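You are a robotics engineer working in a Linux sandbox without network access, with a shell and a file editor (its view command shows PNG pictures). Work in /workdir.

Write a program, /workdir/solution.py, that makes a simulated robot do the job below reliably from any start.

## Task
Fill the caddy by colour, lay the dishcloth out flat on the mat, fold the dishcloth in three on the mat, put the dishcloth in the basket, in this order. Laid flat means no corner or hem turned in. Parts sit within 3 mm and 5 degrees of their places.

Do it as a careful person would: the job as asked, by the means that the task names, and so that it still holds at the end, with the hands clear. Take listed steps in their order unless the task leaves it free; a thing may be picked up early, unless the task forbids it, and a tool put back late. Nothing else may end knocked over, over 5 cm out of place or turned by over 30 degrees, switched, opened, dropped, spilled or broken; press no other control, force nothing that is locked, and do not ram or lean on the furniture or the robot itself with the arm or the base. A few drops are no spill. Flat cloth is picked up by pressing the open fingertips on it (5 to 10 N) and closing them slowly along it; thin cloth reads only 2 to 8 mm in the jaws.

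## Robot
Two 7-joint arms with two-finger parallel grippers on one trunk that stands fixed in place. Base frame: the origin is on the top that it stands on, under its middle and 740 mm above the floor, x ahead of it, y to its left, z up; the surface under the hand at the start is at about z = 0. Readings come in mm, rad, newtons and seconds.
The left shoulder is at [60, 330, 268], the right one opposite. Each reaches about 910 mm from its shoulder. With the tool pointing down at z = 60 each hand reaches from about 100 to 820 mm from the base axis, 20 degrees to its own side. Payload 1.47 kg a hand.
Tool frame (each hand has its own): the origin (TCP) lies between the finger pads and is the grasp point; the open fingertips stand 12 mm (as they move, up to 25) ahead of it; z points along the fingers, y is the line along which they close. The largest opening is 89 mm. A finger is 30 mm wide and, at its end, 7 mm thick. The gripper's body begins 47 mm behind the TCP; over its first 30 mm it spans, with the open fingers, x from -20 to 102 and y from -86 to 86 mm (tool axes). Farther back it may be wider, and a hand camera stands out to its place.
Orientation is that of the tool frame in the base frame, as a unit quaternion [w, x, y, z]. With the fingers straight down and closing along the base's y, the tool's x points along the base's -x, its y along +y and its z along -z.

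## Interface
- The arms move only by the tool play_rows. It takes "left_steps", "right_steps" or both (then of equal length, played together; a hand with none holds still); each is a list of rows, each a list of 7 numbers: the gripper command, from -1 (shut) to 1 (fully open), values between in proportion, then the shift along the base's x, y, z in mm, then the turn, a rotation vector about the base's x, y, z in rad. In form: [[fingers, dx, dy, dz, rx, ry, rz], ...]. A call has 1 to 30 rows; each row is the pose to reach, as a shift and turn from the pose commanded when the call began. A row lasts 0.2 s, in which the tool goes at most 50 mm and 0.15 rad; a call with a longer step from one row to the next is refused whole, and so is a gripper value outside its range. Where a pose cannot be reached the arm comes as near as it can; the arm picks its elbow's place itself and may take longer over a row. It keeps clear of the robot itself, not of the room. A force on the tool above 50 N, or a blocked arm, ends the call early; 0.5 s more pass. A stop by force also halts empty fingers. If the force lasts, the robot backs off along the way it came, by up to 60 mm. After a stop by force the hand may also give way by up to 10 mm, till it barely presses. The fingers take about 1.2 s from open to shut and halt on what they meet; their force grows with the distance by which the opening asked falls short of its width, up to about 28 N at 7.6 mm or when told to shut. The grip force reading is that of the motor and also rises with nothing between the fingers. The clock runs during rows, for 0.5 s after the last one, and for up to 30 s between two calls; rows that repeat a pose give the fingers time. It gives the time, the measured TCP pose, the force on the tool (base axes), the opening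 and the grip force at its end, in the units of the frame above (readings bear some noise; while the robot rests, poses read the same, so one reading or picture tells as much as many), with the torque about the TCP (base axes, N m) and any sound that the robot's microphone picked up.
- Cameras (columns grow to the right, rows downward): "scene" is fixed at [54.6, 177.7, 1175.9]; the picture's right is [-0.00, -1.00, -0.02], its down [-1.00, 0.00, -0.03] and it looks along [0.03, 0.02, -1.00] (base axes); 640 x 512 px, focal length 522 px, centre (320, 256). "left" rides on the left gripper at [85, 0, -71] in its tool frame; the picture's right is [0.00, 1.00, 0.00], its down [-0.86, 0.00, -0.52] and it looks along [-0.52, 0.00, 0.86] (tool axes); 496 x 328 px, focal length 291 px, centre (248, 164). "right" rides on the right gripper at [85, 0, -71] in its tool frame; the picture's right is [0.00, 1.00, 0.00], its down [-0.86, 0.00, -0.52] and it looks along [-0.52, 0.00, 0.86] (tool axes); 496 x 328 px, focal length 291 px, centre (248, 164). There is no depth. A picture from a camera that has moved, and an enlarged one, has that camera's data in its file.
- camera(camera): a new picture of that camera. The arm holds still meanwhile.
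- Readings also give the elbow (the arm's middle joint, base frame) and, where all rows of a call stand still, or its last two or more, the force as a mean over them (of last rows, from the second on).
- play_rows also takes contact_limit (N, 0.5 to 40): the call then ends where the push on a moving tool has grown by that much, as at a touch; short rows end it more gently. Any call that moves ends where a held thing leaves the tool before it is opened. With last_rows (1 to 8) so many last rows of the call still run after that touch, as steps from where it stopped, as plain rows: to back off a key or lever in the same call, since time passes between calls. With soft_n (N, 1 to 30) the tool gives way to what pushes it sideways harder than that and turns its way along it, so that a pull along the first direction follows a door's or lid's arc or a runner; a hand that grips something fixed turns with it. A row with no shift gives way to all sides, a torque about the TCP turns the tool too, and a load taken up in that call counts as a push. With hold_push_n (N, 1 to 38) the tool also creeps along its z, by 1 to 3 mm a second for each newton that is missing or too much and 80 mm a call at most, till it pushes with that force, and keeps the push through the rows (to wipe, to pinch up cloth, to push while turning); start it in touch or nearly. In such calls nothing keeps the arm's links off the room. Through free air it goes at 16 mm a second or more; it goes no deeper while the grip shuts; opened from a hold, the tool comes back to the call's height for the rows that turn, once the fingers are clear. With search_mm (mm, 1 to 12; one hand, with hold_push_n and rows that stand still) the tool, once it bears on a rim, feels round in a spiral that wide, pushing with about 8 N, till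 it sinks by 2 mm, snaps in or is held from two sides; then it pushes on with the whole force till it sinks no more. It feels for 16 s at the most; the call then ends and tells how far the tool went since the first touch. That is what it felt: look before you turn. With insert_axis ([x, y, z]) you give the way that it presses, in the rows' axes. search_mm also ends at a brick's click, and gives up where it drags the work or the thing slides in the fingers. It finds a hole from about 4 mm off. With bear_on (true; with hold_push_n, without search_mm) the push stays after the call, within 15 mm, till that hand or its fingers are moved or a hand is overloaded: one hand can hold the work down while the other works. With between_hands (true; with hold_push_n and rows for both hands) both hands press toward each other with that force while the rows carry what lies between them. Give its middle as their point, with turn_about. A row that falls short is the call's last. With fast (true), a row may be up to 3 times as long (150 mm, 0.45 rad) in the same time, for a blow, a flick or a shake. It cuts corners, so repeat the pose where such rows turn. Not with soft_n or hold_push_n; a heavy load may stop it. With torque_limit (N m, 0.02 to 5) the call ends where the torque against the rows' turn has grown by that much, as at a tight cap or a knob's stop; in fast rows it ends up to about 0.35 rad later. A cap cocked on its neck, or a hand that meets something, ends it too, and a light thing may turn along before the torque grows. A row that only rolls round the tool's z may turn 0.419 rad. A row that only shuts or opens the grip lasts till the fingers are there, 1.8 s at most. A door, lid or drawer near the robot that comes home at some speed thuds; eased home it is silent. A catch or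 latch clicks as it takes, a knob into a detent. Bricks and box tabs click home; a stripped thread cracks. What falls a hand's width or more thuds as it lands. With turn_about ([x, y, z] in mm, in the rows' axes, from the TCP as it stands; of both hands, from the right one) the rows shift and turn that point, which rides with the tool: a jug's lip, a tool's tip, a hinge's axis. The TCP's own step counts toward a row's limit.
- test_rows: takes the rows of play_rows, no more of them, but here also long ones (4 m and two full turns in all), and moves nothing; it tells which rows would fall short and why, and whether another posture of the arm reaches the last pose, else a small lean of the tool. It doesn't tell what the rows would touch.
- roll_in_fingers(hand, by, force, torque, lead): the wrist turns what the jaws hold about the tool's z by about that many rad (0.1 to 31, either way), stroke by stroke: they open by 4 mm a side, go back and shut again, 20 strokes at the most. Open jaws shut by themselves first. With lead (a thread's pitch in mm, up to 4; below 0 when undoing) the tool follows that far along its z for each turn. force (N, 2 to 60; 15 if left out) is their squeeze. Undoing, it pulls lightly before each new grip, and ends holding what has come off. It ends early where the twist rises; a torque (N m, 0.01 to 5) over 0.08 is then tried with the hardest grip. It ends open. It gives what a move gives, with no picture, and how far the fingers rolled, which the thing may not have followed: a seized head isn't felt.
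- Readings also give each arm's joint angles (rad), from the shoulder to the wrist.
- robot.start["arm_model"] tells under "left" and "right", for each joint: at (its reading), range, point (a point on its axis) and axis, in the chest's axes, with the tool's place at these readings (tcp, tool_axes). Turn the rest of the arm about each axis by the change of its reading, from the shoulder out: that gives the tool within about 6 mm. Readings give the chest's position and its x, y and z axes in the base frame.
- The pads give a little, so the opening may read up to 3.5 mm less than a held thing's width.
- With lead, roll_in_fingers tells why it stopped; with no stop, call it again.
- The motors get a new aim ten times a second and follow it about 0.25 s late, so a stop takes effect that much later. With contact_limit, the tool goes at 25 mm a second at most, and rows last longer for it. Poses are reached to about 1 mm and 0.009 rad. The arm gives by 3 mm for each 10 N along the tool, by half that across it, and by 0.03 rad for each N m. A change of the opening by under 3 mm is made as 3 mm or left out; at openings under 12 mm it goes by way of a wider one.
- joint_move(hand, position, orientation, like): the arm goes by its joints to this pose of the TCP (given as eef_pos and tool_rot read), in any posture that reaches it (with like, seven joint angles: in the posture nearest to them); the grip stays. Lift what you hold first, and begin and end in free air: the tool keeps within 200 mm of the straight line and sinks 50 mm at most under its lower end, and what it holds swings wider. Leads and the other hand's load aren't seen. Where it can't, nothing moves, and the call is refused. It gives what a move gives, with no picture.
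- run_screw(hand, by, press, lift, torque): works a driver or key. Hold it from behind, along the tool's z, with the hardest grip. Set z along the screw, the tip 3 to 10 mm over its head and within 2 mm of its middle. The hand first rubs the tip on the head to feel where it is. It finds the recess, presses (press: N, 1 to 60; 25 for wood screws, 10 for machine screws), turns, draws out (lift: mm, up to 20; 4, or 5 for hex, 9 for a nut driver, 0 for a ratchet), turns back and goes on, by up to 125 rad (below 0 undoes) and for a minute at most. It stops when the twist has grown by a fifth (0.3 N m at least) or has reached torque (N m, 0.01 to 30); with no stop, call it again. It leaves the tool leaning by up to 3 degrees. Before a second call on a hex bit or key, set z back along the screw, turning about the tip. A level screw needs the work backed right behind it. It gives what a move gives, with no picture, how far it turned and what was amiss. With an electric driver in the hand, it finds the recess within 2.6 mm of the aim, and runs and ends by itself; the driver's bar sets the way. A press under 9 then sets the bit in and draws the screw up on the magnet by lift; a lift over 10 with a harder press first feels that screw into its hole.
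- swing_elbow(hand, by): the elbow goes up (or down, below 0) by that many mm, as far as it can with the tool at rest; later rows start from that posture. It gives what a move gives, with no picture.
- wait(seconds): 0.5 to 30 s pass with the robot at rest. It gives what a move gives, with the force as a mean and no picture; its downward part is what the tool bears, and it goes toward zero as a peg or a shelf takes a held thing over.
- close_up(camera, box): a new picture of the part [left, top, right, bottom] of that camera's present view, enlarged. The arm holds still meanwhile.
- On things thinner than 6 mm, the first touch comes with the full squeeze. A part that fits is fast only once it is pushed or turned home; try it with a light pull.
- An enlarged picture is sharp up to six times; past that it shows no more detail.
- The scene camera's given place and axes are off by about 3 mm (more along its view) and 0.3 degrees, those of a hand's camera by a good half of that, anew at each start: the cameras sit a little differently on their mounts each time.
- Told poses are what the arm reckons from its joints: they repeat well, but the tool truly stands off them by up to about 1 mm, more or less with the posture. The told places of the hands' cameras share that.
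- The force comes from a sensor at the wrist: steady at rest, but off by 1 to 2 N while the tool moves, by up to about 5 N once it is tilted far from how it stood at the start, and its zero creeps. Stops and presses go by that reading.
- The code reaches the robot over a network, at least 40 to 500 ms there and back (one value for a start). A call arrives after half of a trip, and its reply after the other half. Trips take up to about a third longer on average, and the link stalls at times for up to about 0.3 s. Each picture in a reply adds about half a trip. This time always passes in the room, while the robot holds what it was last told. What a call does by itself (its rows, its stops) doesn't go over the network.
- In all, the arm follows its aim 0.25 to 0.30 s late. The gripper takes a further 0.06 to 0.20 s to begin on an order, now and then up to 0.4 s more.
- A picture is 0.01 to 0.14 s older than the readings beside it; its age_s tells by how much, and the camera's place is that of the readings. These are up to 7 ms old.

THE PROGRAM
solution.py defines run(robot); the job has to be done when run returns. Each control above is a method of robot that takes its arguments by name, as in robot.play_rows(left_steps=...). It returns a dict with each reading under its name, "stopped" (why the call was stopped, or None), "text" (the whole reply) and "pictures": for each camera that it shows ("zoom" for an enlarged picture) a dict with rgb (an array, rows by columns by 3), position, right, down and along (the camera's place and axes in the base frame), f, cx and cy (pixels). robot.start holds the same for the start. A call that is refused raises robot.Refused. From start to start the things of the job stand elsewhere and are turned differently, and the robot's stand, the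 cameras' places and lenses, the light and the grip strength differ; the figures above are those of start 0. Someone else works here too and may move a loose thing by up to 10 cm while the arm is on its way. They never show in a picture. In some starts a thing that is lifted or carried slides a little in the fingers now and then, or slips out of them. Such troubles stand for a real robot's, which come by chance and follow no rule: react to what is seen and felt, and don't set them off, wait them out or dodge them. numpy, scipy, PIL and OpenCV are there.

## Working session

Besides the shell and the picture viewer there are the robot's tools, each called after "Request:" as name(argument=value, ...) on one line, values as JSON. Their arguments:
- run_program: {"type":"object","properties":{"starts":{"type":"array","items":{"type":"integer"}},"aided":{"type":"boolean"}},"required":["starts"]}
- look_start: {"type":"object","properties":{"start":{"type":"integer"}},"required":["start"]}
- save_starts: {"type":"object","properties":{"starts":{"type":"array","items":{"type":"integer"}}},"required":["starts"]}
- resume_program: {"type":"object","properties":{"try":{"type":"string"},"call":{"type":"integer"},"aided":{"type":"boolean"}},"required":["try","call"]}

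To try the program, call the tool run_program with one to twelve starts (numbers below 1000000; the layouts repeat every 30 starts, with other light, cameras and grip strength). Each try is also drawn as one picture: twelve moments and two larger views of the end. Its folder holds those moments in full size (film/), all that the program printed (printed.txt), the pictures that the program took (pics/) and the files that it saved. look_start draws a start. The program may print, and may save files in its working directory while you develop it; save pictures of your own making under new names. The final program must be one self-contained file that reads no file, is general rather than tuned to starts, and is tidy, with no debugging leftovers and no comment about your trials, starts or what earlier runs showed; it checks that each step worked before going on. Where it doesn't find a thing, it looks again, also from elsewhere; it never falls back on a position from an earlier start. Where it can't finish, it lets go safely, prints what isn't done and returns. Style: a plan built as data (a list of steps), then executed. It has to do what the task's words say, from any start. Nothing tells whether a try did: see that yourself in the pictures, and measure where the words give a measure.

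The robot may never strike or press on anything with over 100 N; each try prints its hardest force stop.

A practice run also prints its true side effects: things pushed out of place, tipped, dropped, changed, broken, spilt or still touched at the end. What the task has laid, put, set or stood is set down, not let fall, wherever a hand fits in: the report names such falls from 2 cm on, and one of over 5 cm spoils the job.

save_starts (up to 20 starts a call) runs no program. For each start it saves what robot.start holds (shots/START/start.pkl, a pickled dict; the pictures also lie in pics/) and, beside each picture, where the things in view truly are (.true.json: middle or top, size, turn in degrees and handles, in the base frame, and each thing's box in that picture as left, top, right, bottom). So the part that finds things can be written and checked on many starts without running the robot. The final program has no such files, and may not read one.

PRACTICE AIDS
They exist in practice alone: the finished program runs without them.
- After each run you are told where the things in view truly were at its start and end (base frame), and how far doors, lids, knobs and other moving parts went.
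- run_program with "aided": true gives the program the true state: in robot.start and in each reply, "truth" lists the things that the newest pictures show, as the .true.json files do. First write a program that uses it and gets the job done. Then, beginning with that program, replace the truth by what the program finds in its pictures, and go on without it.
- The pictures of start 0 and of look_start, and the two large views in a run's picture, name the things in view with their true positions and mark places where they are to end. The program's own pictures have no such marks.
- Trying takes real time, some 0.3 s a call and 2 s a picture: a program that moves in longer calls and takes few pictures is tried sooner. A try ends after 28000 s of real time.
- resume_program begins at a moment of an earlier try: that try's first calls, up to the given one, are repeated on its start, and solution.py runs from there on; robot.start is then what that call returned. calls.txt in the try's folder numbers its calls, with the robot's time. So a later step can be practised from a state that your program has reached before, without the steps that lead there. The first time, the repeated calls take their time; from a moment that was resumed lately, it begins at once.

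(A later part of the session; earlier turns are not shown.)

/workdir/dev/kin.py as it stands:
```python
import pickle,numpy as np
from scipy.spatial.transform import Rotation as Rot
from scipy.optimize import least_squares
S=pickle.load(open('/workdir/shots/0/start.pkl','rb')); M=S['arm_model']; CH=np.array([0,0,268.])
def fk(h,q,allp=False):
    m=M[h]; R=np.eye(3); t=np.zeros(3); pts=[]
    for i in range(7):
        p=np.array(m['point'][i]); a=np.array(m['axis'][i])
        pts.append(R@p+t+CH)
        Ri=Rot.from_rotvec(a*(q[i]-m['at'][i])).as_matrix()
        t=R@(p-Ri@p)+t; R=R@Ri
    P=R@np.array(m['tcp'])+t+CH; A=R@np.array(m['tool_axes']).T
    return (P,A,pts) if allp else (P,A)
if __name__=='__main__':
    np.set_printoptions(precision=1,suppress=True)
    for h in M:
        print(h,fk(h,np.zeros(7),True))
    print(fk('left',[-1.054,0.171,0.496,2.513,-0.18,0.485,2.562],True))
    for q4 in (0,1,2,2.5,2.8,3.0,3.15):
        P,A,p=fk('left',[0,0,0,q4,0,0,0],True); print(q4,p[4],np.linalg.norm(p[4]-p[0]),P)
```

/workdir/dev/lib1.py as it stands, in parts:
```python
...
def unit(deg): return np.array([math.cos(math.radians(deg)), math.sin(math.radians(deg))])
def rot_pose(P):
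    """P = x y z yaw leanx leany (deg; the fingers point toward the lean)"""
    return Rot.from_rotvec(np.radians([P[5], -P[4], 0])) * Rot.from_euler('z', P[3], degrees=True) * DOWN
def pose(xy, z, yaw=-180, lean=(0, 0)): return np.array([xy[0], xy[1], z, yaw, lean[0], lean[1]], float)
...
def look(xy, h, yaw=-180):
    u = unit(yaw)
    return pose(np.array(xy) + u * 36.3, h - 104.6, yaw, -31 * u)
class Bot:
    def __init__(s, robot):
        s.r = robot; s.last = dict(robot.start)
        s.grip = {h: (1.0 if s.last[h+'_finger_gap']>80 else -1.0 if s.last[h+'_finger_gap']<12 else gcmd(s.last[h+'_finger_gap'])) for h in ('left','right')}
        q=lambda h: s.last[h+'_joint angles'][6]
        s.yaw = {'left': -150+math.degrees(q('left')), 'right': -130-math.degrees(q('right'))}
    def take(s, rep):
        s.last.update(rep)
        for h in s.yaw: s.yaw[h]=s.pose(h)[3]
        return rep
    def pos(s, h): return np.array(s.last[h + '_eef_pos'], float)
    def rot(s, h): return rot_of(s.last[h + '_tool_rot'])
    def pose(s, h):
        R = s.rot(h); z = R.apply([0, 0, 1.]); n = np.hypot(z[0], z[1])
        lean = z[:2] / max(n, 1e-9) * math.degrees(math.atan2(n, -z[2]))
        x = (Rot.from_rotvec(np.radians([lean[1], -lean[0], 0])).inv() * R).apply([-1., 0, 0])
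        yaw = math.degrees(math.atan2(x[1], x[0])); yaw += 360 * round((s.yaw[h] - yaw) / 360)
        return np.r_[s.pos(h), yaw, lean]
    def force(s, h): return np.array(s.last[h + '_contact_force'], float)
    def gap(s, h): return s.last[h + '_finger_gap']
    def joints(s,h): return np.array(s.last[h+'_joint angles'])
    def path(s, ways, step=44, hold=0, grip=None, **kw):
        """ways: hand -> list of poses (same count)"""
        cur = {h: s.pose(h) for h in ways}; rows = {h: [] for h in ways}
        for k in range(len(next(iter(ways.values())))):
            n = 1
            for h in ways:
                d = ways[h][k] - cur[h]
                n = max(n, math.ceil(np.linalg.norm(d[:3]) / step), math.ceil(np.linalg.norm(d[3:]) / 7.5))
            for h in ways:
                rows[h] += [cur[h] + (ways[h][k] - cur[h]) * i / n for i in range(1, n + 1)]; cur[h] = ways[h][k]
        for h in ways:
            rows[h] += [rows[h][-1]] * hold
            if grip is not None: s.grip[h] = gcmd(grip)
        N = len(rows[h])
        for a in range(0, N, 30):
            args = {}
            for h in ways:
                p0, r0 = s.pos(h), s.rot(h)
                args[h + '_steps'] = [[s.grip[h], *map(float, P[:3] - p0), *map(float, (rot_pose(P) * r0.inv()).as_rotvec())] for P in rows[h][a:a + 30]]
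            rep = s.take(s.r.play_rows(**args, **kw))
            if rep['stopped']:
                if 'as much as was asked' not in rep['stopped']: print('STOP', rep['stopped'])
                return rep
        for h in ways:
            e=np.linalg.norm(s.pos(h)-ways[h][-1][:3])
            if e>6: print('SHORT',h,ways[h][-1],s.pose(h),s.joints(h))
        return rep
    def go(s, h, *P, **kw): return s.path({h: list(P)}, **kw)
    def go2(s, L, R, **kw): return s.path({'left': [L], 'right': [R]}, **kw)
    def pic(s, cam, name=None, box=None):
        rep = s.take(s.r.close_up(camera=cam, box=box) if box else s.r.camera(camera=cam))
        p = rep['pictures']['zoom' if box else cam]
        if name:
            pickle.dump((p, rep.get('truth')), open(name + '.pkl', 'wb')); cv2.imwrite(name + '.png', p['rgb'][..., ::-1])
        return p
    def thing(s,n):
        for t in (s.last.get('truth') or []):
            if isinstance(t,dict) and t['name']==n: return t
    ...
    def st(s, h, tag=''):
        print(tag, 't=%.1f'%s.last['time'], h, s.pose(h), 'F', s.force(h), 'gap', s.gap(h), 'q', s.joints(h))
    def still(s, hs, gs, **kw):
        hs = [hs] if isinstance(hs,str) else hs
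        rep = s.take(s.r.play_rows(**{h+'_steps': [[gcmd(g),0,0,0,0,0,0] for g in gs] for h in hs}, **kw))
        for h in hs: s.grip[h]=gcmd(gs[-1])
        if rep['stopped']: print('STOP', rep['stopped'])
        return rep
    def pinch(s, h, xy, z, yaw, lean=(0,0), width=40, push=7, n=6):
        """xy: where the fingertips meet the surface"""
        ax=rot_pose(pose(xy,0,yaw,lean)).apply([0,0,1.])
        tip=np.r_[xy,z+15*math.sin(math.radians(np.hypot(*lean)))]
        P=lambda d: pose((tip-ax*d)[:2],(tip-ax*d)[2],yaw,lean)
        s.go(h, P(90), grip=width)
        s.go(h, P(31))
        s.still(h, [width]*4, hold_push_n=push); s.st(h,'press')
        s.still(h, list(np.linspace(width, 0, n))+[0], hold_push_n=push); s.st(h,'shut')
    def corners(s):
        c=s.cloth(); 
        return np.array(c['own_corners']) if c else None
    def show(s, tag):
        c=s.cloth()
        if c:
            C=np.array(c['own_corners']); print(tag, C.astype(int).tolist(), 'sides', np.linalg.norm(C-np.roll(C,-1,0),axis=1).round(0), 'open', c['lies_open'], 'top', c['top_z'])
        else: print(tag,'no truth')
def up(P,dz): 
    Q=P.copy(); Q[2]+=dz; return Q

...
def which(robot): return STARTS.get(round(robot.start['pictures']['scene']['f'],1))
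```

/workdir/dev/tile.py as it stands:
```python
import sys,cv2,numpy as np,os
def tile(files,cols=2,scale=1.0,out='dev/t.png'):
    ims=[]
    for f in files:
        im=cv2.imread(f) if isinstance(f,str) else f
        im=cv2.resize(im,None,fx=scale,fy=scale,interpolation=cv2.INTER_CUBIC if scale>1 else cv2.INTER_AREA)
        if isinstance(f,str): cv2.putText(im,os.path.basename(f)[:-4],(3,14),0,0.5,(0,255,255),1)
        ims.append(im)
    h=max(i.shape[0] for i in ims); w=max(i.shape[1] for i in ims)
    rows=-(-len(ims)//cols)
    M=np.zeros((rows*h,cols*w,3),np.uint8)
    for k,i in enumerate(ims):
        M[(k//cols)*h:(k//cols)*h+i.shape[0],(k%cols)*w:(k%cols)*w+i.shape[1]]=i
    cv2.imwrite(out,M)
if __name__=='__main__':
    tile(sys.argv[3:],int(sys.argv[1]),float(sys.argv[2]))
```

View /workdir/dev/t.png

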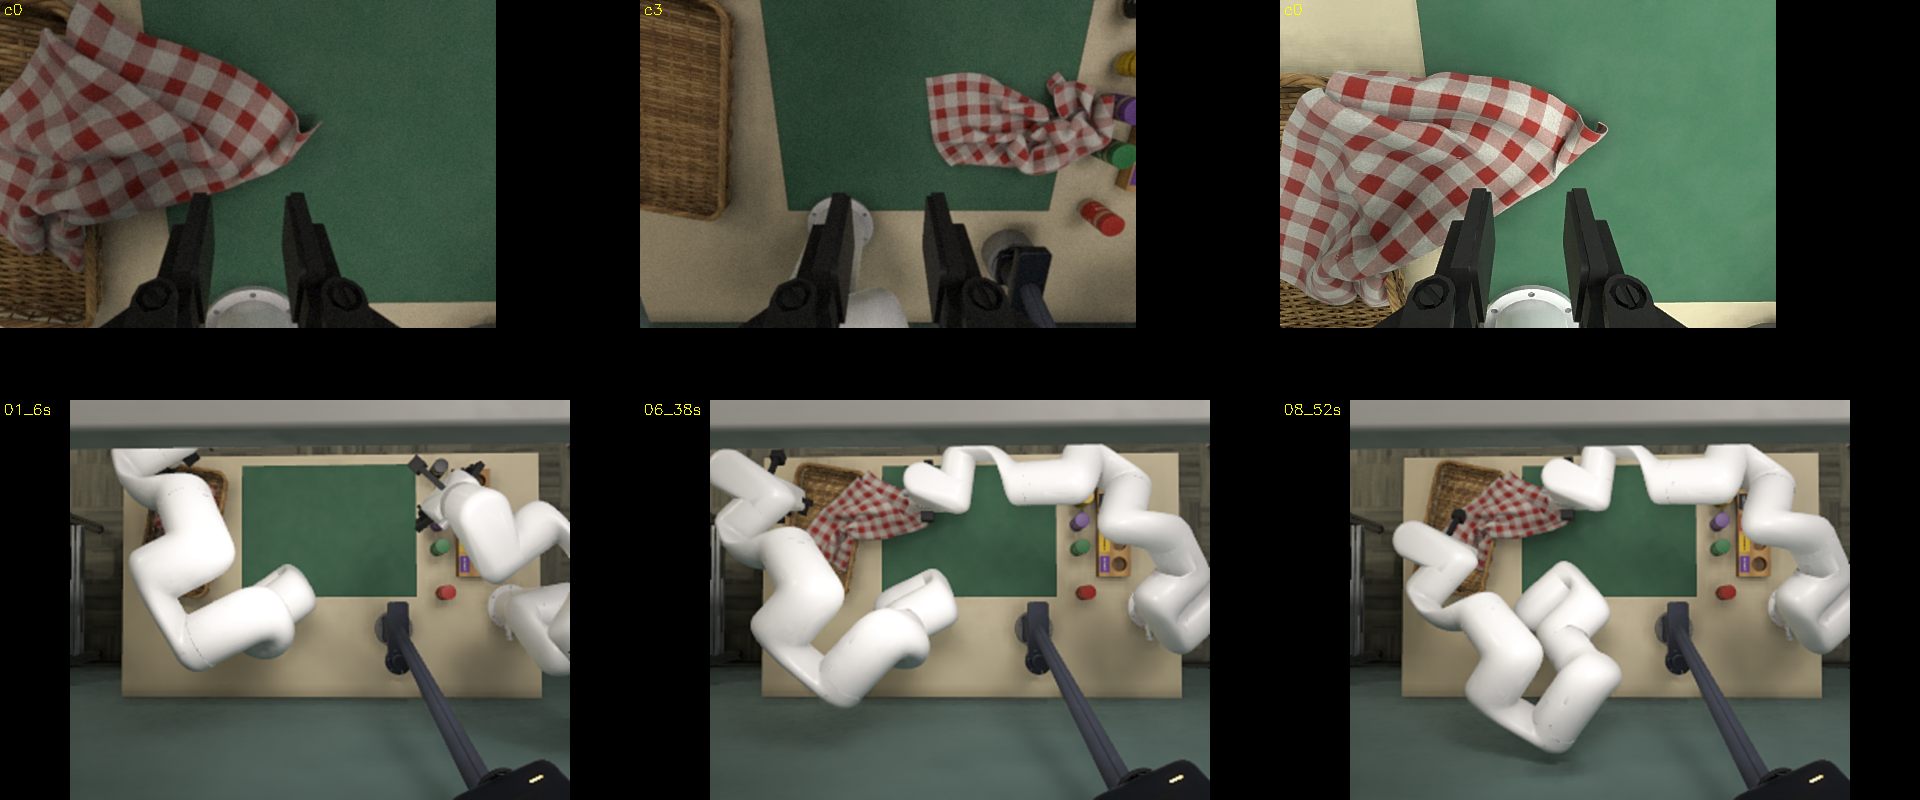

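```bash
cd /workdir; cat > dev/wall.py <<'E'
import sys; sys.path.insert(0,'dev')
from kin import *
from lib1 import rot_pose
np.set_printoptions(precision=2,suppress=True)
def ik(h,P,q0):
    q0=np.array(q0,float)
    def f(q):
        p,A=fk(h,q); return np.r_[p-P[:3],200*Rot.from_matrix(A@rot_pose(P).as_matrix().T).as_rotvec(),5*(q-q0)]
    return least_squares(f,q0).x
def j4(h,q):
    m=M[h]; R=np.eye(3)
    for i in range(3): R=R@Rot.from_rotvec(np.array(m['axis'][i])*(q[i]-m['at'][i])).as_matrix()
    return R@np.array(m['axis'][3])
if __name__=='__main__':
  for P,q in (([181.6,543.3,57.6,-190.4,0,0],[-0.7,-0.5,-0.5,3.,-0.4,0.6,-1.]),([283,305.2,329.6,-180,0,0],[-0.4,-0.9,0.3,2.4,0.2,1.6,-0.2]),([182.1,546.3,130.2,-180,0,0],[-0.7,-0.7,-0.4,2.9,-0.3,1.,-0.8]),([282,304.4,330.2,-180,0,0],[-0.3,-0.9,0.3,2.4,0.2,1.6,-0.2])):
    q=ik('left',np.array(P),q); p,A,pts=fk('left',q,True); print(q,pts[2],pts[3],j4('left',q))
E
python3 dev/wall.py; python3 - <<'E'
import pickle,cv2,sys
sys.path.insert(0,'/workdir/dev')
from tile import tile
ims=[pickle.load(open(f'/workdir/shots/{i}/start.pkl','rb'))['pictures']['scene']['rgb'][...,::-1].copy() for i in (16,2,21,25)]
tile(ims,2,1.0,'/workdir/dev/t.png')
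E
```

```text
[-0.68 -0.47 -0.49  3.01 -0.39  0.58 -0.97] [-42.68 246.69 529.49] [-25.99 291.85 550.47] [-0.88  0.42 -0.21]
[-0.38 -0.94  0.28  2.43  0.23  1.63 -0.2 ] [-158.96  241.39  441.39] [-125.85  239.12  482.1 ] [-0.21  0.95  0.22]
[-0.7  -0.73 -0.39  2.91 -0.32  0.94 -0.81] [-89.02 204.65 486.96] [-74.3  243.41 519.2 ] [-0.81  0.52 -0.25]
[-0.33 -0.93  0.26  2.43  0.2   1.62 -0.17] [-161.97  252.98  443.09] [-128.97  250.45  483.87] [-0.17  0.96  0.2 ]
```

View /workdir/dev/t.png

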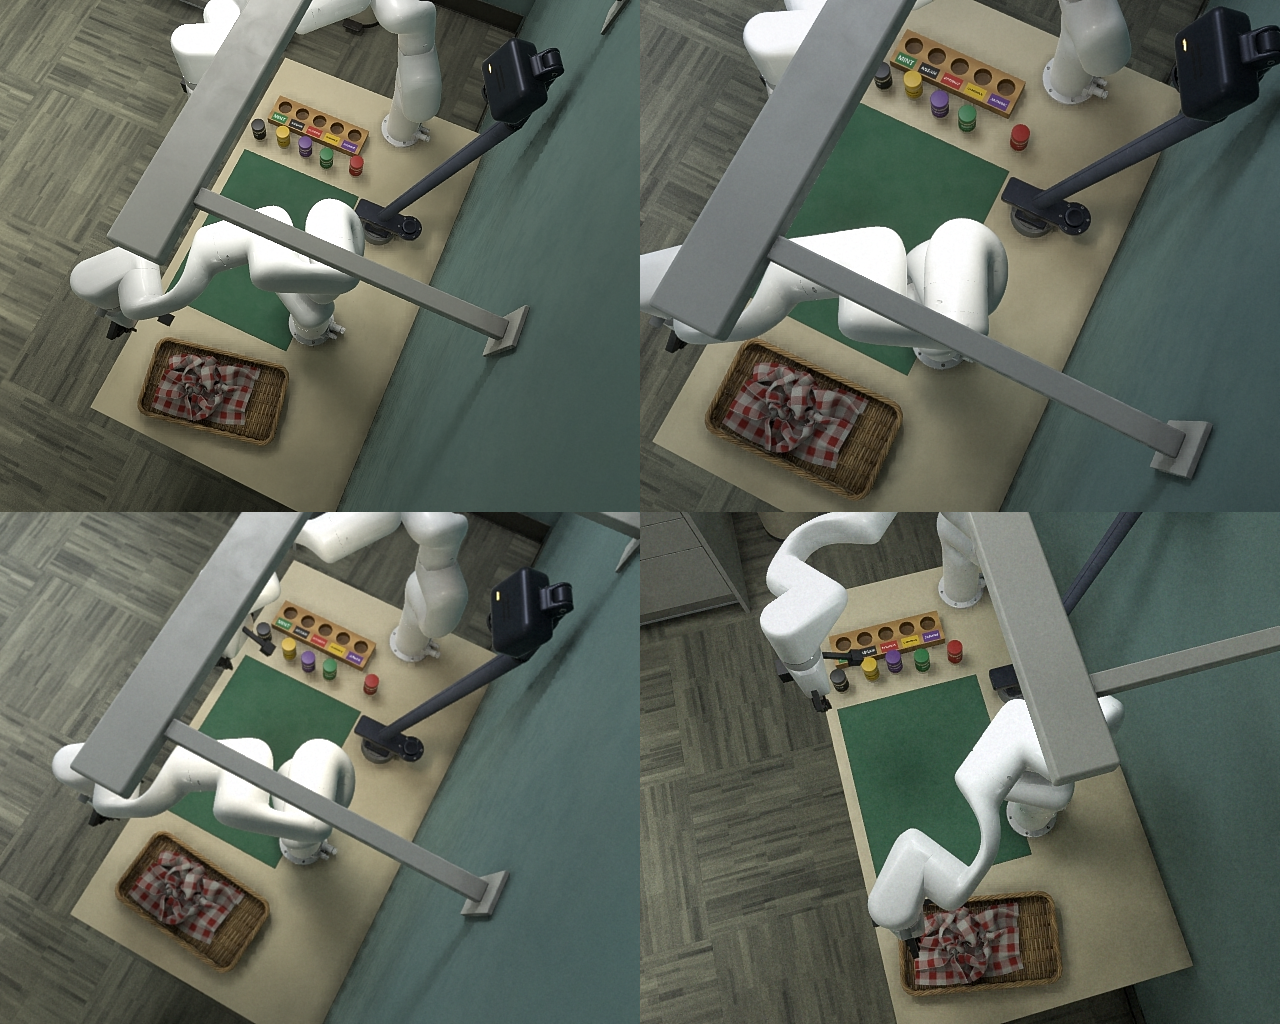

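```bash
cd /workdir; python3 - <<'E'
import pickle,numpy as np
def tri(obs):
    A=np.zeros((3,3));b=np.zeros(3)
    for i,u,v in obs:
        p=pickle.load(open(f'/workdir/shots/{i}/start.pkl','rb'))['pictures']['scene']
        d=p['along']+p['right']*(u-p['cx'])/p['f']+p['down']*(v-p['cy'])/p['f']; d/=np.linalg.norm(d)
        Q=np.eye(3)-np.outer(d,d); A+=Q; b+=Q@p['position']
    return np.linalg.solve(A,b).round()
print('lamp corner far',tri([(16,108,237),(2,641-640,307),(21,72,769-512),(25,1058-640,777-512)]))
print('lamp corner near',tri([(16,160,259),(2,713-640,337),(21,125,793-512),(25,1118-640,763-512)]))
# wall line on table
p=pickle.load(open(f'/workdir/shots/16/start.pkl','rb'))['pictures']['scene']
for u,v in ((340,505),(480,132),(91,408),(288,57)):
    d=p['along']+p['right']*(u-p['cx'])/p['f']+p['down']*(v-p['cy'])/p['f']; print(p['position']-d*p['position'][2]/d[2])
E
```

```text
lamp corner far [198. 480. 974.]
lamp corner near [142. 477. 967.]
[-202.75894187  725.46449295    0.        ]
[-164.14652322 -419.30784904    0.        ]
[494.04881712 786.086692     0.        ]
[ 491.89055538 -416.09274201    0.        ]
```

```bash
cd /workdir; python3 - <<'E'
s=open('dev/lib1.py').read()
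s=s.replace("class Bot:",'''BASE={'left':np.array([60,330.]),'right':np.array([60,-330.])}
def azim(h,xy):
    d=np.array(xy[:2])-BASE[h]; return math.degrees(math.atan2(d[1],d[0]))
def need_lean(h,xy,z):
    d=np.array(xy[:2])-BASE[h]; r=np.linalg.norm(d)
    for lam in range(0,50,2):
        a=math.radians(lam); rw=r+247*math.sin(a)-76*math.cos(a); zw=z+247*math.cos(a)+76*math.sin(a)-268
        if rw>=np.interp(zw,[20,150],[175,245]): break
    if lam==0:
        for lam in range(0,-50,-2):
            a=math.radians(lam); rw=r+247*math.sin(a)-76*math.cos(a); zw=z+247*math.cos(a)+76*math.sin(a)-268
            if math.hypot(rw,zw)<610: break
    return -d/r*lam
def free(h,xy,z,yaw): return pose(xy,z,yaw,need_lean(h,xy,z))
def wall_gap(model,h,q):
    m=model[h]; R=np.eye(3); t=np.zeros(3); pts=[]
    for i in range(4):
        p=np.array(m['point'][i]); a=np.array(m['axis'][i]); pts.append(R@p+t); ax=R@a
        Ri=Rot.from_rotvec(a*(q[i]-m['at'][i])).as_matrix(); t=R@(p-Ri@p)+t; R=R@Ri
    ax=ax*(1 if h=='left' else -1); rr=48*math.sqrt(max(0,1-ax[0]**2))
    return min(pts[2][0]-34,pts[3][0]-rr,pts[3][0]+120*ax[0]-rr)+193
class Bot:''')
s=s.replace("        for h in s.yaw: s.yaw[h]=s.pose(h)[3]\n","""        for h in s.yaw:
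            s.yaw[h]=s.pose(h)[3]
            if s.model and h+'_joint angles' in rep:
                w=wall_gap(s.model,h,s.joints(h))
                if w<30: print('WALL',h,round(w),s.pose(h),s.joints(h))
""")
s=s.replace("s.r = robot; s.last = dict(robot.start)","s.r = robot; s.last = dict(robot.start); s.model=robot.start.get('arm_model') or MODEL")
import pickle
M=pickle.load(open('shots/0/start.pkl','rb'))['arm_model']
s+=f"\nMODEL={M}\n"
# yaw unwrap must follow the rows
s=s.replace("            rep = s.take(s.r.play_rows(**args, **kw))\n","            rep = s.r.play_rows(**args, **kw)\n            for h in ways: s.yaw[h]=rows[h][a:a+30][-1 if not rep['stopped'] else len(rows[h][a:a+30])//2][3]\n            s.take(rep)\n")
s=s.replace("'F', s.force(h), 'gap', s.gap(h), 'q', s.joints(h))","'F', s.force(h), 'gap', s.gap(h), 'gf', s.last[h+'_grip_force'])")
open('dev/lib1.py','w').write(s)
E
cat > dev/e5.py <<'E'
def run(robot):
    b = Bot(robot); v=which(robot); h='left'
    C=b.corners(); yb=b.thing('basket')['yaw']-90
    u=unit(yb); w=unit(yb+90)
    b.go(h,pose(C[1][:2],200,yb))
    pts=[C[1][:2]-14*u+16*w,C[2][:2]-14*u-20*w] if v==1 else [(C[1][:2]+C[2][:2])/2-15*u,C[2][:2]-14*u-20*w]
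    for k,p in enumerate(pts):
        b.go(h,pose(p,100,yb),grip=40); b.go(h,pose(p,39,yb))
        b.still(h,[40]*4,hold_push_n=7); b.st(h,'press'); b.pic(h,f'p{k}a',[148,130,348,262])
        for g in (30,20,12,6,0):
            b.still(h,[g],hold_push_n=7); b.st(h,f'g{g}')
            if g in (20,0): b.pic(h,f'p{k}g{g}',[148,130,348,262])
        for dz in (3,5,10,30):
            b.go(h,up(b.pose(h),dz),step=10); b.st(h,f'up{dz}')
        b.pic(h,f'p{k}up',[148,130,348,262])
        b.go(h,pose(p,40,yb)); b.still(h,[40]); b.go(h,pose(p,100,yb))
E
cat dev/lib1.py dev/e5.py > solution.py
```

```text
(no output)
```

Request:
run_program(starts=[1,3], aided=true)

```text
start 1: the program ran to its end; ended at 47 s after 39 calls; force stops 0; side effects: none; picture: runs/007_start1/film.png
truly, at the start (base frame, mm): mint tin middle [225.0, -135.0, 36.0], turned 129.0 degrees; assam tin middle [433.0, -124.0, 36.0], turned 53.0 degrees; rooibos tin middle [91.0, -122.0, 36.0], turned 154.0 degrees; camomile tin middle [355.0, -127.0, 36.0], turned 84.0 degrees; jasmine tin middle [290.0, -114.0, 36.0], turned 96.0 degrees; dishcloth middle [280.0, 585.0, 23.0], its own corners [[148.0, 512.0, 9.0], [396.0, 528.0, 13.0], [411.0, 660.0, 9.0], [159.0, 660.0, 9.0]], 32% lying open; mat top [280.0, 180.0, 3.0], turned 90.0 degrees; cloth basket top [254.0, 589.0, 8.0], turned 87.0 degrees; basket middle [254.0, 589.0, 21.0], turned 87.0 degrees; tea caddy middle [295.0, -225.0, 14.0], turned 90.0 degrees
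truly, at the end (base frame, mm): mint tin middle [225.0, -135.0, 36.0], turned 129.0 degrees; assam tin middle [433.0, -124.0, 36.0], turned 53.0 degrees; rooibos tin middle [91.0, -122.0, 36.0], turned 154.0 degrees; camomile tin middle [355.0, -127.0, 36.0], turned 84.0 degrees; jasmine tin middle [290.0, -114.0, 36.0], turned 96.0 degrees; dishcloth middle [285.0, 587.0, 23.0], its own corners [[151.0, 513.0, 9.0], [399.0, 555.0, 11.0], [417.0, 656.0, 9.0], [161.0, 661.0, 9.0]], 32% lying open; mat top [280.0, 180.0, 3.0], turned 90.0 degrees; basket middle [254.0, 589.0, 21.0], turned 87.0 degrees; tea caddy middle [295.0, -225.0, 14.0], turned 90.0 degrees
press t=5.2 left [383.8 545.   34.3  -2.9   0.1   0.3] F [-1.  -0.9  7. ] gap 40.0 gf 0.7
g30 t=6.6 left [384.4 546.8  34.9  -3.4   0.    0.5] F [-0.2  1.2  8.4] gap 30.8 gf 3.2
g20 t=8.0 left [384.5 547.4  35.4  -3.2   0.    0.6] F [-0.1  2.1  7.4] gap 20.8 gf 2.5
g12 t=9.7 left [384.7 547.4  35.5  -3.1  -0.2   0.7] F [-0.2  2.7  7.6] gap 11.6 gf 2.7
g6 t=10.8 left [384.8 546.9  35.7  -3.1   0.    0.5] F [0.6 1.  7.6] gap 8.0 gf 8.0
g0 t=16.6 left [384.8 545.6  35.7  -3.1  -0.1   0.3] F [-0.4 -0.2  8.3] gap 7.6 gf 6.3
up3 t=17.8 left [384.2 544.6  36.3  -3.1  -0.1   0.2] F [0.8 0.2 3.1] gap 6.4 gf 3.1
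up5 t=19.4 left [383.2 545.1  39.6  -3.1  -0.1   0.1] F [ 0.   0.  -0.1] gap 2.4 gf 28.2
up10 t=20.3 left [382.7 544.3  49.4  -3.1  -0.1   0.1] F [ 0.   0.1 -0.2] gap 2.4 gf 27.2
up30 t=21.9 left [383.  544.7  80.9  -3.1  -0.1   0.1] F [ 0.  -0.3 -0.1] gap 2.4 gf 28.0
SHORT left [382.9 544.7 100.   -3.    0.    0. ] [381.7 540.1  94.4  -3.4  -0.2  -0.5] [-1.  -0.1  0.5  2.5  0.   0.7  2.5]
press t=30.9 left [397.3 641.2  35.5  -2.6   0.1  -0. ] F [-2.9 -0.5  8.3] gap 40.0 gf 1.0
g30 t=32.5 left [398.2 639.9  36.3  -2.9   0.3  -0.4] F [-0.9 -3.   8.3] gap 30.4 gf 1.6
g20 t=34.1 left [398.7 639.5  36.8  -2.9   0.1  -0. ] F [-0.6 -3.1  7.3] gap 18.8 gf 1.6
g12 t=35.6 left [398.4 639.9  36.8  -3.1   0.3  -0.1] F [ 0.3 -2.9  6.6] gap 12.0 gf 0.4
g6 t=36.7 left [398.5 639.5  36.7  -2.9   0.1  -0. ] F [ 0.  -2.4  5.1] gap 6.8 gf 1.0
g0 t=38.3 left [398.3 640.1  36.   -3.    0.2  -0. ] F [-1.1 -2.3  6.7] gap 0.0 gf 22.2
up3 t=39.5 left [397.3 640.4  36.4  -3.    0.2  -0. ] F [ 0.9 -0.3  1.6] gap 0.0 gf 22.8
up5 t=40.5 left [396.3 640.2  40.5  -2.9   0.1  -0. ] F [ 0.  -0.1  0. ] gap 0.0 gf 22.7
up10 t=41.4 left [396.5 640.4  50.4  -2.9   0.2   0.1] F [-0.1  0.  -0.1] gap 0.0 gf 22.4
up30 t=43.0 left [396.6 640.6  81.2  -2.9   0.2   0.1] F [ 0.  -0.3 -0.1] gap 0.0 gf 22.4

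start 3: the program ran to its end; ended at 40 s after 39 calls; force stops 0; side effects: none; picture: runs/007_start3/film.png
truly, at the start (base frame, mm): mint tin middle [222.0, -125.0, 36.0], turned 125.0 degrees; assam tin middle [451.0, -119.0, 36.0], turned 44.0 degrees; rooibos tin middle [102.0, -137.0, 36.0], turned 159.0 degrees; camomile tin middle [365.0, -124.0, 36.0], turned 72.0 degrees; jasmine tin middle [294.0, -116.0, 36.0], turned 90.0 degrees; dishcloth middle [298.0, 605.0, 23.0], its own corners [[174.0, 520.0, 9.0], [419.0, 561.0, 13.0], [421.0, 694.0, 9.0], [170.0, 668.0, 9.0]], 32% lying open; mat top [280.0, 180.0, 3.0], turned 90.0 degrees; cloth basket top [271.0, 607.0, 8.0], turned 93.0 degrees; basket middle [271.0, 607.0, 21.0], turned 93.0 degrees; tea caddy middle [295.0, -225.0, 14.0], turned 90.0 degrees
truly, at the end (base frame, mm): mint tin middle [222.0, -125.0, 36.0], turned 125.0 degrees; assam tin middle [451.0, -119.0, 36.0], turned 44.0 degrees; rooibos tin middle [102.0, -137.0, 36.0], turned 159.0 degrees; camomile tin middle [365.0, -124.0, 36.0], turned 72.0 degrees; jasmine tin middle [294.0, -116.0, 36.0], turned 90.0 degrees; dishcloth middle [301.0, 608.0, 23.0], its own corners [[175.0, 521.0, 9.0], [421.0, 561.0, 14.0], [436.0, 667.0, 20.0], [170.0, 670.0, 9.0]], 33% lying open; mat top [280.0, 180.0, 3.0], turned 90.0 degrees; basket middle [271.0, 607.0, 21.0], turned 93.0 degrees; tea caddy middle [295.0, -225.0, 14.0], turned 90.0 degrees
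press t=5.6 left [405.6 627.1  34.8   3.2   0.1   0.5] F [-1.  -0.4  5.7] gap 40.3 gf 0.3
g30 t=7.4 left [406.4 628.4  36.    2.9   0.3   0.5] F [-0.3  0.6  7.3] gap 30.0 gf 2.2
g20 t=8.8 left [407.1 628.4  36.3   2.7   0.1   0.5] F [0.4 0.7 7.6] gap 21.2 gf 3.9
g12 t=10.3 left [406.6 628.5  36.5   2.9  -0.    0.6] F [0.6 1.6 6.8] gap 12.0 gf 1.9
g6 t=11.4 left [406.4 629.1  36.3   2.9   0.4   0.6] F [1.  2.5 5.7] gap 4.4 gf 1.6
g0 t=12.7 left [406.4 628.7  34.9   2.7   0.3   0.8] F [0.6 1.9 6.2] gap 0.0 gf 22.8
STOP stopped in row 1 (left hand): the held thing left the tool; the commanded pose is now the measured one
up3 t=14.1 left [405.6 627.4  35.2   2.7   0.1   0.5] F [0.9 1.  2.7] gap 0.0 gf 22.5
up5 t=15.0 left [405.5 627.   39.9   2.7  -0.    0.3] F [ 0.  -0.2 -0.4] gap 0.0 gf 22.9
up10 t=15.9 left [405.6 626.9  49.9   2.7  -0.    0.3] F [0.1 0.8 0.1] gap 0.0 gf 22.9
up30 t=17.4 left [405.4 627.1  80.2   2.7  -0.    0.3] F [-0.2  0.1  0.1] gap 0.0 gf 22.4
press t=24.8 left [409.  673.7  34.7   2.7  -0.2   0.1] F [-0.9 -1.1  7.8] gap 40.3 gf 1.3
g30 t=26.3 left [409.8 672.4  35.2   2.6  -0.1  -0.2] F [-0.4 -2.   6.7] gap 30.9 gf 1.2
g20 t=27.6 left [410.1 672.2  35.5   3.   -0.1   0.1] F [ 0.  -2.7  6.6] gap 20.4 gf 2.1
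g12 t=29.1 left [410.2 672.7  35.4   2.9   0.1   0. ] F [ 0.3 -2.1  5.8] gap 10.7 gf 0.8
g6 t=30.6 left [410.2 673.3  35.    2.6  -0.1   0.2] F [ 1.2 -1.6  7. ] gap 4.4 gf 2.0
g0 t=31.9 left [410.3 674.1  35.1   2.6  -0.    0.3] F [ 0.7 -0.5  6.7] gap 1.7 gf 27.9
up3 t=33.0 left [409.3 674.   35.4   2.6  -0.    0.3] F [1.7 0.9 2.7] gap 1.7 gf 27.9
up5 t=34.0 left [408.5 672.8  39.    2.7  -0.2   0.2] F [-0.2  0.   0.1] gap 1.7 gf 28.1
up10 t=34.9 left [408.6 672.5  48.4   2.6  -0.1   0.2] F [ 0.1  0.2 -0.1] gap 1.7 gf 27.8
up30 t=36.4 left [408.2 672.9  79.3   2.6  -0.1   0.2] F [ 0.4  0.  -0.3] gap 1.7 gf 27.6
```

```bash
cd /workdir; python3 dev/tile.py 4 0.8 runs/007_start{1,3}/p{0,1}{a,g20,g0,up}.png
```

```text
(no output)
```

View /workdir/dev/t.png

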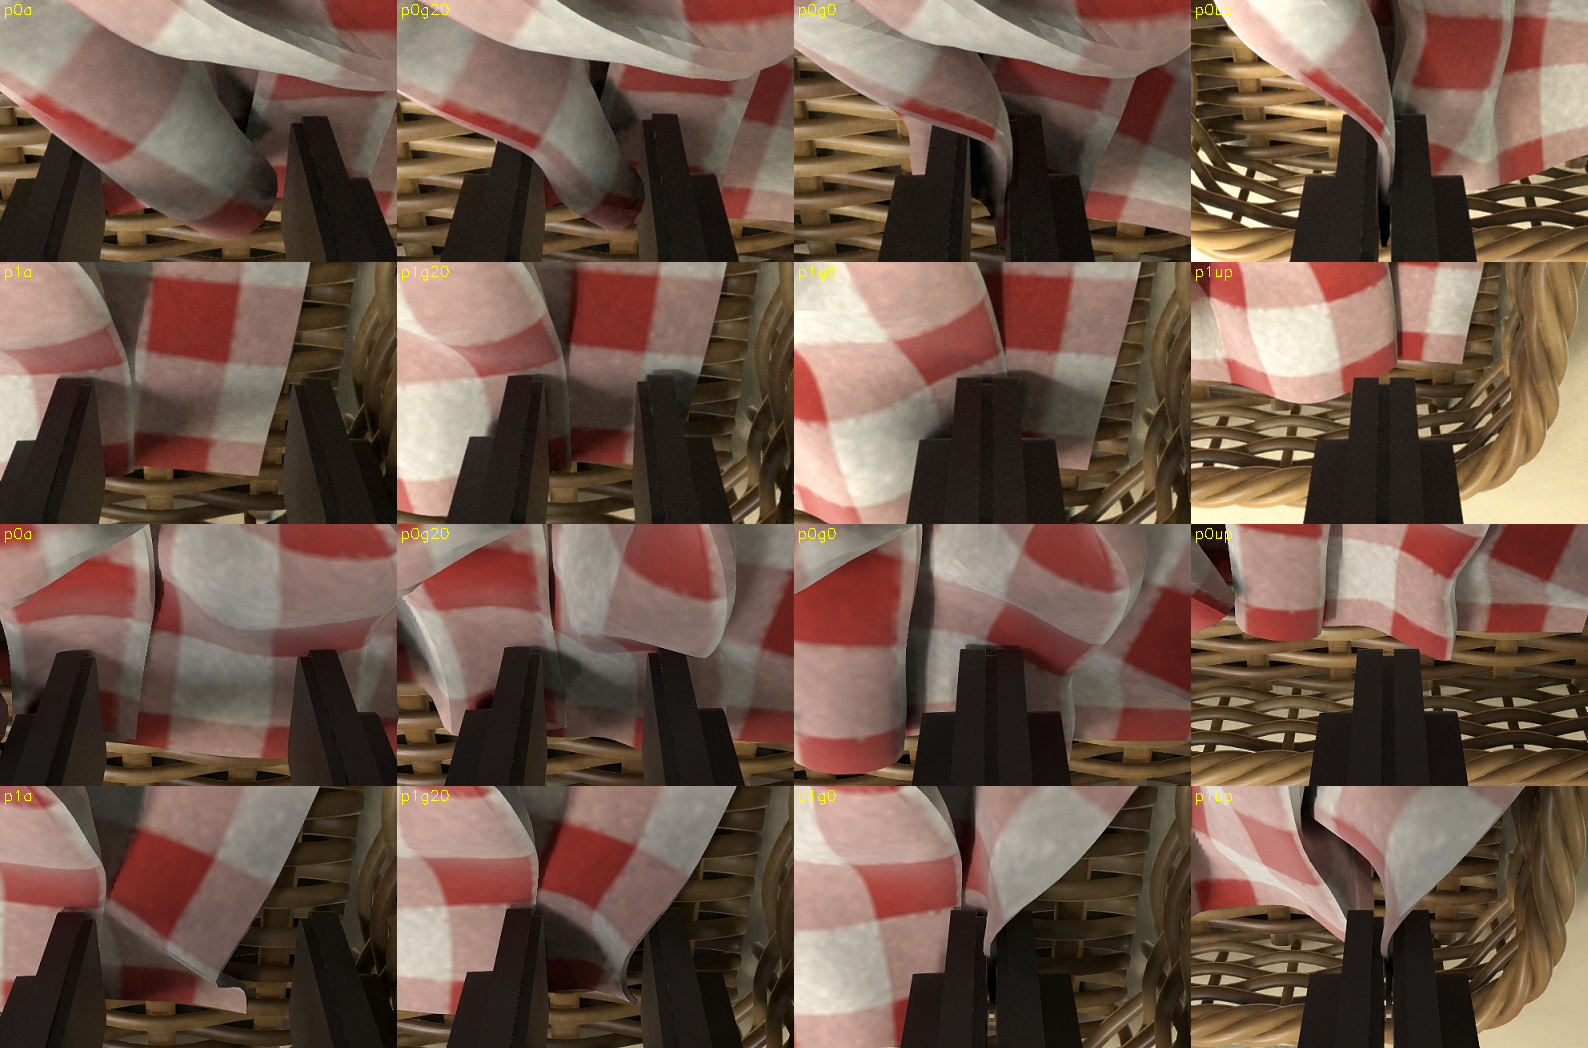

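```bash
cd /workdir; python3 - <<'E'
s=open('dev/lib1.py').read()
a=s.index("        s.go(h, P(90), grip=width)"); b=s.index("    def corners(s):")
s=s[:a]+'''        s.go(h, P(90), grip=width)
        s.go(h, P(np.interp(width,[40,60,75,89],[29,27,23,17])))
        s.still(h, [width]*3, hold_push_n=push)
        s.still(h, list(np.linspace(width, 0, n+1)[1:]), hold_push_n=push); g=s.gap(h); zz=s.pos(h)[2]
        s.go(h, up(s.pose(h),6), hold=2); g2=s.gap(h)
        s.go(h, up(s.pose(h),25))
        print('pinch',h,np.round(xy),'yaw',round(yaw),'w',width,'z',zz,'gaps',g,g2,s.gap(h),'t',s.last['time'])
        return s.gap(h)>0.6
'''+s[b:]
open('dev/lib1.py','w').write(s)
E
cat > dev/e6.py <<'E'
def run(robot):
    b = Bot(robot); v=which(robot)
    C=b.corners(); yb=b.thing('basket')['yaw']-90
    u=unit(yb); w=unit(yb+90)
    b.go2(pose(C[1][:2],200,yb),pose((330,-260),300,0))
    p=C[1][:2]-14*u+16*w
    if not b.pinch('left',p,8,yb): return
    yl={0:-90,1:-180,3:-270,5:-90}[v]
    b.go('left',pose((380,540),490,yb),pose((380,300),490,yl),pose((230,-30),490,yl),pose((220,-40),440,yl),pose((420,340),70,yl),pose((430,370),45,yl))
    b.go('right',look((290,110),430,0))
    b.pic('right','c0'); b.show('trail')
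    C=b.corners()
    e1=C[1][:2]-C[0][:2]; e1/=np.linalg.norm(e1); e2=C[3][:2]-C[0][:2]; e2/=np.linalg.norm(e2)
    ang=math.degrees(math.atan2(e1[1],e1[0]))
    p=C[0][:2]+e1*16+e2*28
    yaw=(ang+150)%180-150
    b.go('right',pose(p,200,yaw))
    if not b.pinch('right',p,3,yaw,width=60,n=10): return
    b.pic('right','c1'); b.show('second')
    L=335; yr=-90
    b.path({'left':[pose((430,340),200,yl),pose((380,290),330,yl),pose((210,290),310,yl,(-40,0)),pose((190,290),270,yl,(-40,0)),pose((430,290),45,yl,(-20,0)),pose((440,290),30,yl,(-20,0))],
           'right':[pose(p,200,yaw),pose((380,290-L),330,yr),pose((210,290-L),310,yr,(-20,0)),pose((190,290-L),270,yr,(-20,0)),pose((430,290-L),45,yr,(-20,0)),pose((440,290-L),30,yr,(-20,0))]},step=30)
    b.st('left'); b.st('right'); b.pic('left','c2'); b.pic('right','c3'); b.show('laid')
    b.still(['left','right'],[30]*2)
    b.go2(up(b.pose('left'),120),up(b.pose('right'),120))
    b.go2(pose((350,560),250,-90),look((320,130),450,0))
    b.pic('right','c4'); b.show('end')
E
cat dev/lib1.py dev/e6.py > solution.py
```

```text
(no output)
```

Request:
run_program(starts=[0,1,3,5], aided=true)

```text
start 0: the program ran to its end; ended at 63 s after 27 calls; force stops 0; side effects: none; picture: runs/008_start0/film.png
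truly, at the start (base frame, mm): mint tin middle [223.0, -126.0, 36.0], turned 129.0 degrees; assam tin middle [440.0, -123.0, 36.0], turned 40.0 degrees; rooibos tin middle [100.0, -140.0, 36.0], turned 160.0 degrees; camomile tin middle [358.0, -137.0, 36.0], turned 84.0 degrees; jasmine tin middle [293.0, -125.0, 36.0], turned 100.0 degrees; dishcloth middle [304.0, 585.0, 23.0], its own corners [[164.0, 529.0, 9.0], [412.0, 515.0, 13.0], [444.0, 644.0, 9.0], [193.0, 675.0, 9.0]], 32% lying open; mat top [280.0, 180.0, 3.0], turned 90.0 degrees; cloth basket top [278.0, 593.0, 8.0], turned 80.0 degrees; basket middle [278.0, 593.0, 21.0], turned 80.0 degrees; tea caddy middle [295.0, -225.0, 14.0], turned 90.0 degrees
truly, at the end (base frame, mm): mint tin middle [223.0, -126.0, 36.0], turned 129.0 degrees; assam tin middle [440.0, -123.0, 36.0], turned 40.0 degrees; rooibos tin middle [100.0, -140.0, 36.0], turned 160.0 degrees; camomile tin middle [358.0, -137.0, 36.0], turned 84.0 degrees; jasmine tin middle [293.0, -125.0, 36.0], turned 100.0 degrees; dishcloth middle [371.0, 123.0, 11.0], its own corners [[453.0, -70.0, 4.0], [441.0, 292.0, 4.0], [213.0, 273.0, 7.0], [317.0, -74.0, 1.0]], 63% lying open; mat top [280.0, 180.0, 3.0], turned 90.0 degrees; cloth basket top [278.0, 593.0, 8.0], turned 80.0 degrees; basket middle [278.0, 593.0, 21.0], turned 80.0 degrees
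pinch left [401. 533.] yaw -10 w 40 z 35.6 gaps 7.3 2.4 2.4 t 16.1
trail [[227, 69, 20], [425, 358, 9], [363, 220, 10], [223, 85, 4]] sides [350. 151. 195.  23.] open 0.37 top 47.0
pinch right [229. 109.] yaw -124 w 60 z 32.2 gaps 10.1 8.8 4.5 t 44.8
second [[215, 79, 40], [425, 358, 9], [365, 219, 9], [223, 84, 4]] sides [351. 151. 196.  37.] open 0.35 top 55.0
 t=53.6 left [439.3 287.3  30.4 -89.8 -20.2  -0.4] F [-0.7 -7.7  3.8] gap 2.4 gf 28.5
 t=53.6 right [439.  -42.7  31.9 -89.7 -20.2   0.3] F [-2.5  8.4  3.7] gap 4.5 gf 27.9
laid [[436, -73, 12], [420, 273, 4], [212, 273, 7], [317, -74, 1]] sides [346. 208. 363. 120.] open 0.57 top 35.0
SHORT left [439.3 283.5 151.8 -89.8 -20.3  -0.3] [439.2 293.3 148.8 -89.8 -19.8  -0.3] [-2.1 -0.1  2.1  2.2  0.1  1.3  1.5]
SHORT right [439.9 -41.3 153.8 -89.7 -20.1   0.3] [439.3 -47.9 147.2 -90.6 -20.2  -0.1] [ 0.5  0.3  0.1  1.8  0.2  1.3 -1.1]
end [[453, -70, 4], [441, 292, 4], [213, 273, 7], [317, -74, 1]] sides [362. 229. 362. 136.] open 0.63 top 36.0

start 1: the program ran to its end; ended at 68 s after 27 calls; force stops 0; side effects: none; picture: runs/008_start1/film.png
truly, at the start (base frame, mm): mint tin middle [225.0, -135.0, 36.0], turned 129.0 degrees; assam tin middle [433.0, -124.0, 36.0], turned 53.0 degrees; rooibos tin middle [91.0, -122.0, 36.0], turned 154.0 degrees; camomile tin middle [355.0, -127.0, 36.0], turned 84.0 degrees; jasmine tin middle [290.0, -114.0, 36.0], turned 96.0 degrees; dishcloth middle [280.0, 585.0, 23.0], its own corners [[148.0, 512.0, 9.0], [396.0, 528.0, 13.0], [411.0, 660.0, 9.0], [159.0, 660.0, 9.0]], 32% lying open; mat top [280.0, 180.0, 3.0], turned 90.0 degrees; cloth basket top [254.0, 589.0, 8.0], turned 87.0 degrees; basket middle [254.0, 589.0, 21.0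], turned 87.0 degrees; tea caddy middle [295.0, -225.0, 14.0], turned 90.0 degrees
truly, at the end (base frame, mm): mint tin middle [225.0, -135.0, 36.0], turned 129.0 degrees; assam tin middle [433.0, -124.0, 36.0], turned 53.0 degrees; rooibos tin middle [91.0, -122.0, 36.0], turned 154.0 degrees; camomile tin middle [355.0, -127.0, 36.0], turned 84.0 degrees; jasmine tin middle [290.0, -114.0, 36.0], turned 96.0 degrees; dishcloth middle [384.0, 109.0, 14.0], its own corners [[424.0, -32.0, 16.0], [448.0, 323.0, 9.0], [237.0, 221.0, 13.0], [459.0, -54.0, 9.0]], 43% lying open; mat top [280.0, 180.0, 3.0], turned 90.0 degrees; cloth basket top [254.0, 589.0, 8.0], turned 87.0 degrees; basket middle [254.0, 589.0, 21.0], turned 87.0 degrees
pinch left [383. 545.] yaw -3 w 40 z 36.0 gaps 8.0 2.4 2.4 t 17.5
trail [[250, 51, 6], [422, 375, 10], [351, 221, 15], [250, -28, 4]] sides [367. 170. 269.  79.] open 0.44 top 45.0
pinch right [258.  37.] yaw -118 w 60 z 29.6 gaps 2.8 2.4 2.4 t 51.0
second [[262, 45, 30], [422, 375, 10], [350, 222, 14], [245, 5, 59]] sides [367. 169. 245.  52.] open 0.39 top 59.0
 t=59.4 left [ 438.9  290.2   34.  -180.1  -20.5    0. ] F [-10.    0.1  16.8] gap 2.4 gf 24.6
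 t=59.4 right [440.1 -43.8  32.3 -89.8 -20.2  -0. ] F [-2.3 -0.4  6.2] gap 2.8 gf 27.9
laid [[429, -34, 5], [417, 297, 8], [237, 221, 13], [449, -57, 18]] sides [331. 195. 350.  33.] open 0.41 top 49.0
end [[424, -32, 16], [448, 323, 9], [237, 221, 13], [459, -54, 9]] sides [356. 234. 353.  42.] open 0.43 top 48.0

start 3: the program ran to its end; ended at 78 s after 28 calls; force stops 0; side effects: none; picture: runs/008_start3/film.png
truly, at the start (base frame, mm): mint tin middle [222.0, -125.0, 36.0], turned 125.0 degrees; assam tin middle [451.0, -119.0, 36.0], turned 44.0 degrees; rooibos tin middle [102.0, -137.0, 36.0], turned 159.0 degrees; camomile tin middle [365.0, -124.0, 36.0], turned 72.0 degrees; jasmine tin middle [294.0, -116.0, 36.0], turned 90.0 degrees; dishcloth middle [298.0, 605.0, 23.0], its own corners [[174.0, 520.0, 9.0], [419.0, 561.0, 13.0], [421.0, 694.0, 9.0], [170.0, 668.0, 9.0]], 32% lying open; mat top [280.0, 180.0, 3.0], turned 90.0 degrees; cloth basket top [271.0, 607.0, 8.0], turned 93.0 degrees; basket middle [271.0, 607.0, 21.0], turned 93.0 degrees; tea caddy middle [295.0, -225.0, 14.0], turned 90.0 degrees
truly, at the end (base frame, mm): mint tin middle [222.0, -125.0, 36.0], turned 125.0 degrees; assam tin middle [451.0, -119.0, 36.0], turned 44.0 degrees; rooibos tin middle [102.0, -137.0, 36.0], turned 159.0 degrees; camomile tin middle [365.0, -124.0, 36.0], turned 72.0 degrees; jasmine tin middle [294.0, -116.0, 36.0], turned 90.0 degrees; dishcloth middle [349.0, 111.0, 14.0], its own corners [[199.0, -17.0, 4.0], [434.0, 296.0, 4.0], [231.0, 237.0, 4.0], [435.0, -84.0, 7.0]], 49% lying open; mat top [280.0, 180.0, 3.0], turned 90.0 degrees; cloth basket top [271.0, 607.0, 8.0], turned 93.0 degrees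; basket middle [271.0, 607.0, 21.0], turned 93.0 degrees
pinch left [404. 576.] yaw 3 w 40 z 35.5 gaps 7.6 2.3 2.3 t 18.4
trail [[283, -2, 4], [436, 377, 9], [386, 238, 5], [240, -51, 4]] sides [409. 148. 324.  65.] open 0.49 top 45.0
pinch right [271.  -8.] yaw -112 w 60 z 30.0 gaps 5.7 2.3 2.3 t 59.4
second [[283, -2, 4], [436, 377, 9], [386, 238, 5], [254, -51, 35]] sides [409. 148. 319.  65.] open 0.43 top 46.0
 t=67.5 left [ 442.8  289.7   33.6 -269.8  -19.8   -0.4] F [ 1.5 -0.8  6.5] gap 3.1 gf 27.9
 t=67.5 right [439.  -44.7  32.  -89.7 -20.9   0.1] F [-2.9 -0.6  4.6] gap 2.7 gf 28.3
laid [[198, -17, 4], [425, 297, 4], [231, 237, 4], [437, -89, 13]] sides [387. 203. 386. 250.] open 0.48 top 61.0
end [[199, -17, 4], [434, 296, 4], [231, 237, 4], [435, -84, 7]] sides [391. 211. 380. 245.] open 0.49 top 60.0

start 5: the program ran to its end; ended at 46 s after 18 calls; force stops 0; side effects: dishcloth is still touched; picture: runs/008_start5/film.png
truly, at the start (base frame, mm): mint tin middle [222.0, -122.0, 36.0], turned 128.0 degrees; assam tin middle [435.0, -123.0, 36.0], turned 44.0 degrees; rooibos tin middle [113.0, -135.0, 36.0], turned 165.0 degrees; camomile tin middle [361.0, -123.0, 36.0], turned 69.0 degrees; jasmine tin middle [288.0, -120.0, 36.0], turned 89.0 degrees; dishcloth middle [225.0, 587.0, 23.0], its own corners [[100.0, 503.0, 9.0], [345.0, 540.0, 13.0], [349.0, 674.0, 9.0], [98.0, 652.0, 9.0]], 32% lying open; mat top [280.0, 180.0, 3.0], turned 90.0 degrees; cloth basket top [198.0, 589.0, 8.0], turned 92.0 degrees; basket middle [198.0, 589.0, 21.0], turned 92.0 degrees; tea caddy middle [295.0, -225.0, 14.0], turned 90.0 degrees
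truly, at the end (base frame, mm): mint tin middle [222.0, -122.0, 36.0], turned 128.0 degrees; assam tin middle [435.0, -123.0, 36.0], turned 44.0 degrees; camomile tin middle [361.0, -123.0, 36.0], turned 69.0 degrees; jasmine tin middle [288.0, -120.0, 36.0], turned 89.0 degrees; dishcloth middle [322.0, 217.0, 10.0], its own corners [[221.0, 70.0, 5.0], [419.0, 358.0, 15.0], [338.0, 216.0, 5.0], [211.0, 26.0, 4.0]], 53% lying open; tea caddy middle [295.0, -225.0, 14.0], turned 90.0 degrees; basket middle [198.0, 589.0, 21.0], turned 92.0 degrees
pinch left [330. 556.] yaw 2 w 40 z 36.2 gaps 7.2 2.4 2.4 t 16.5
trail [[196, 87, 6], [419, 358, 15], [338, 216, 5], [240, 23, 4]] sides [351. 164. 216.  78.] open 0.56 top 44.0
STOP stopped in row 1 (right hand): the held thing left the tool; the commanded pose is now the measured one
pinch right [222.  76.] yaw -129 w 60 z 29.4 gaps 0.0 0.0 0.0 t 45.7
```

```bash
cd /workdir; python3 dev/tile.py 4 1 runs/008_start{0,1,3,5}/c0.png runs/008_start{0,1,3}/c4.png runs/008_start0/c2.png
```

```text
(no output)
```

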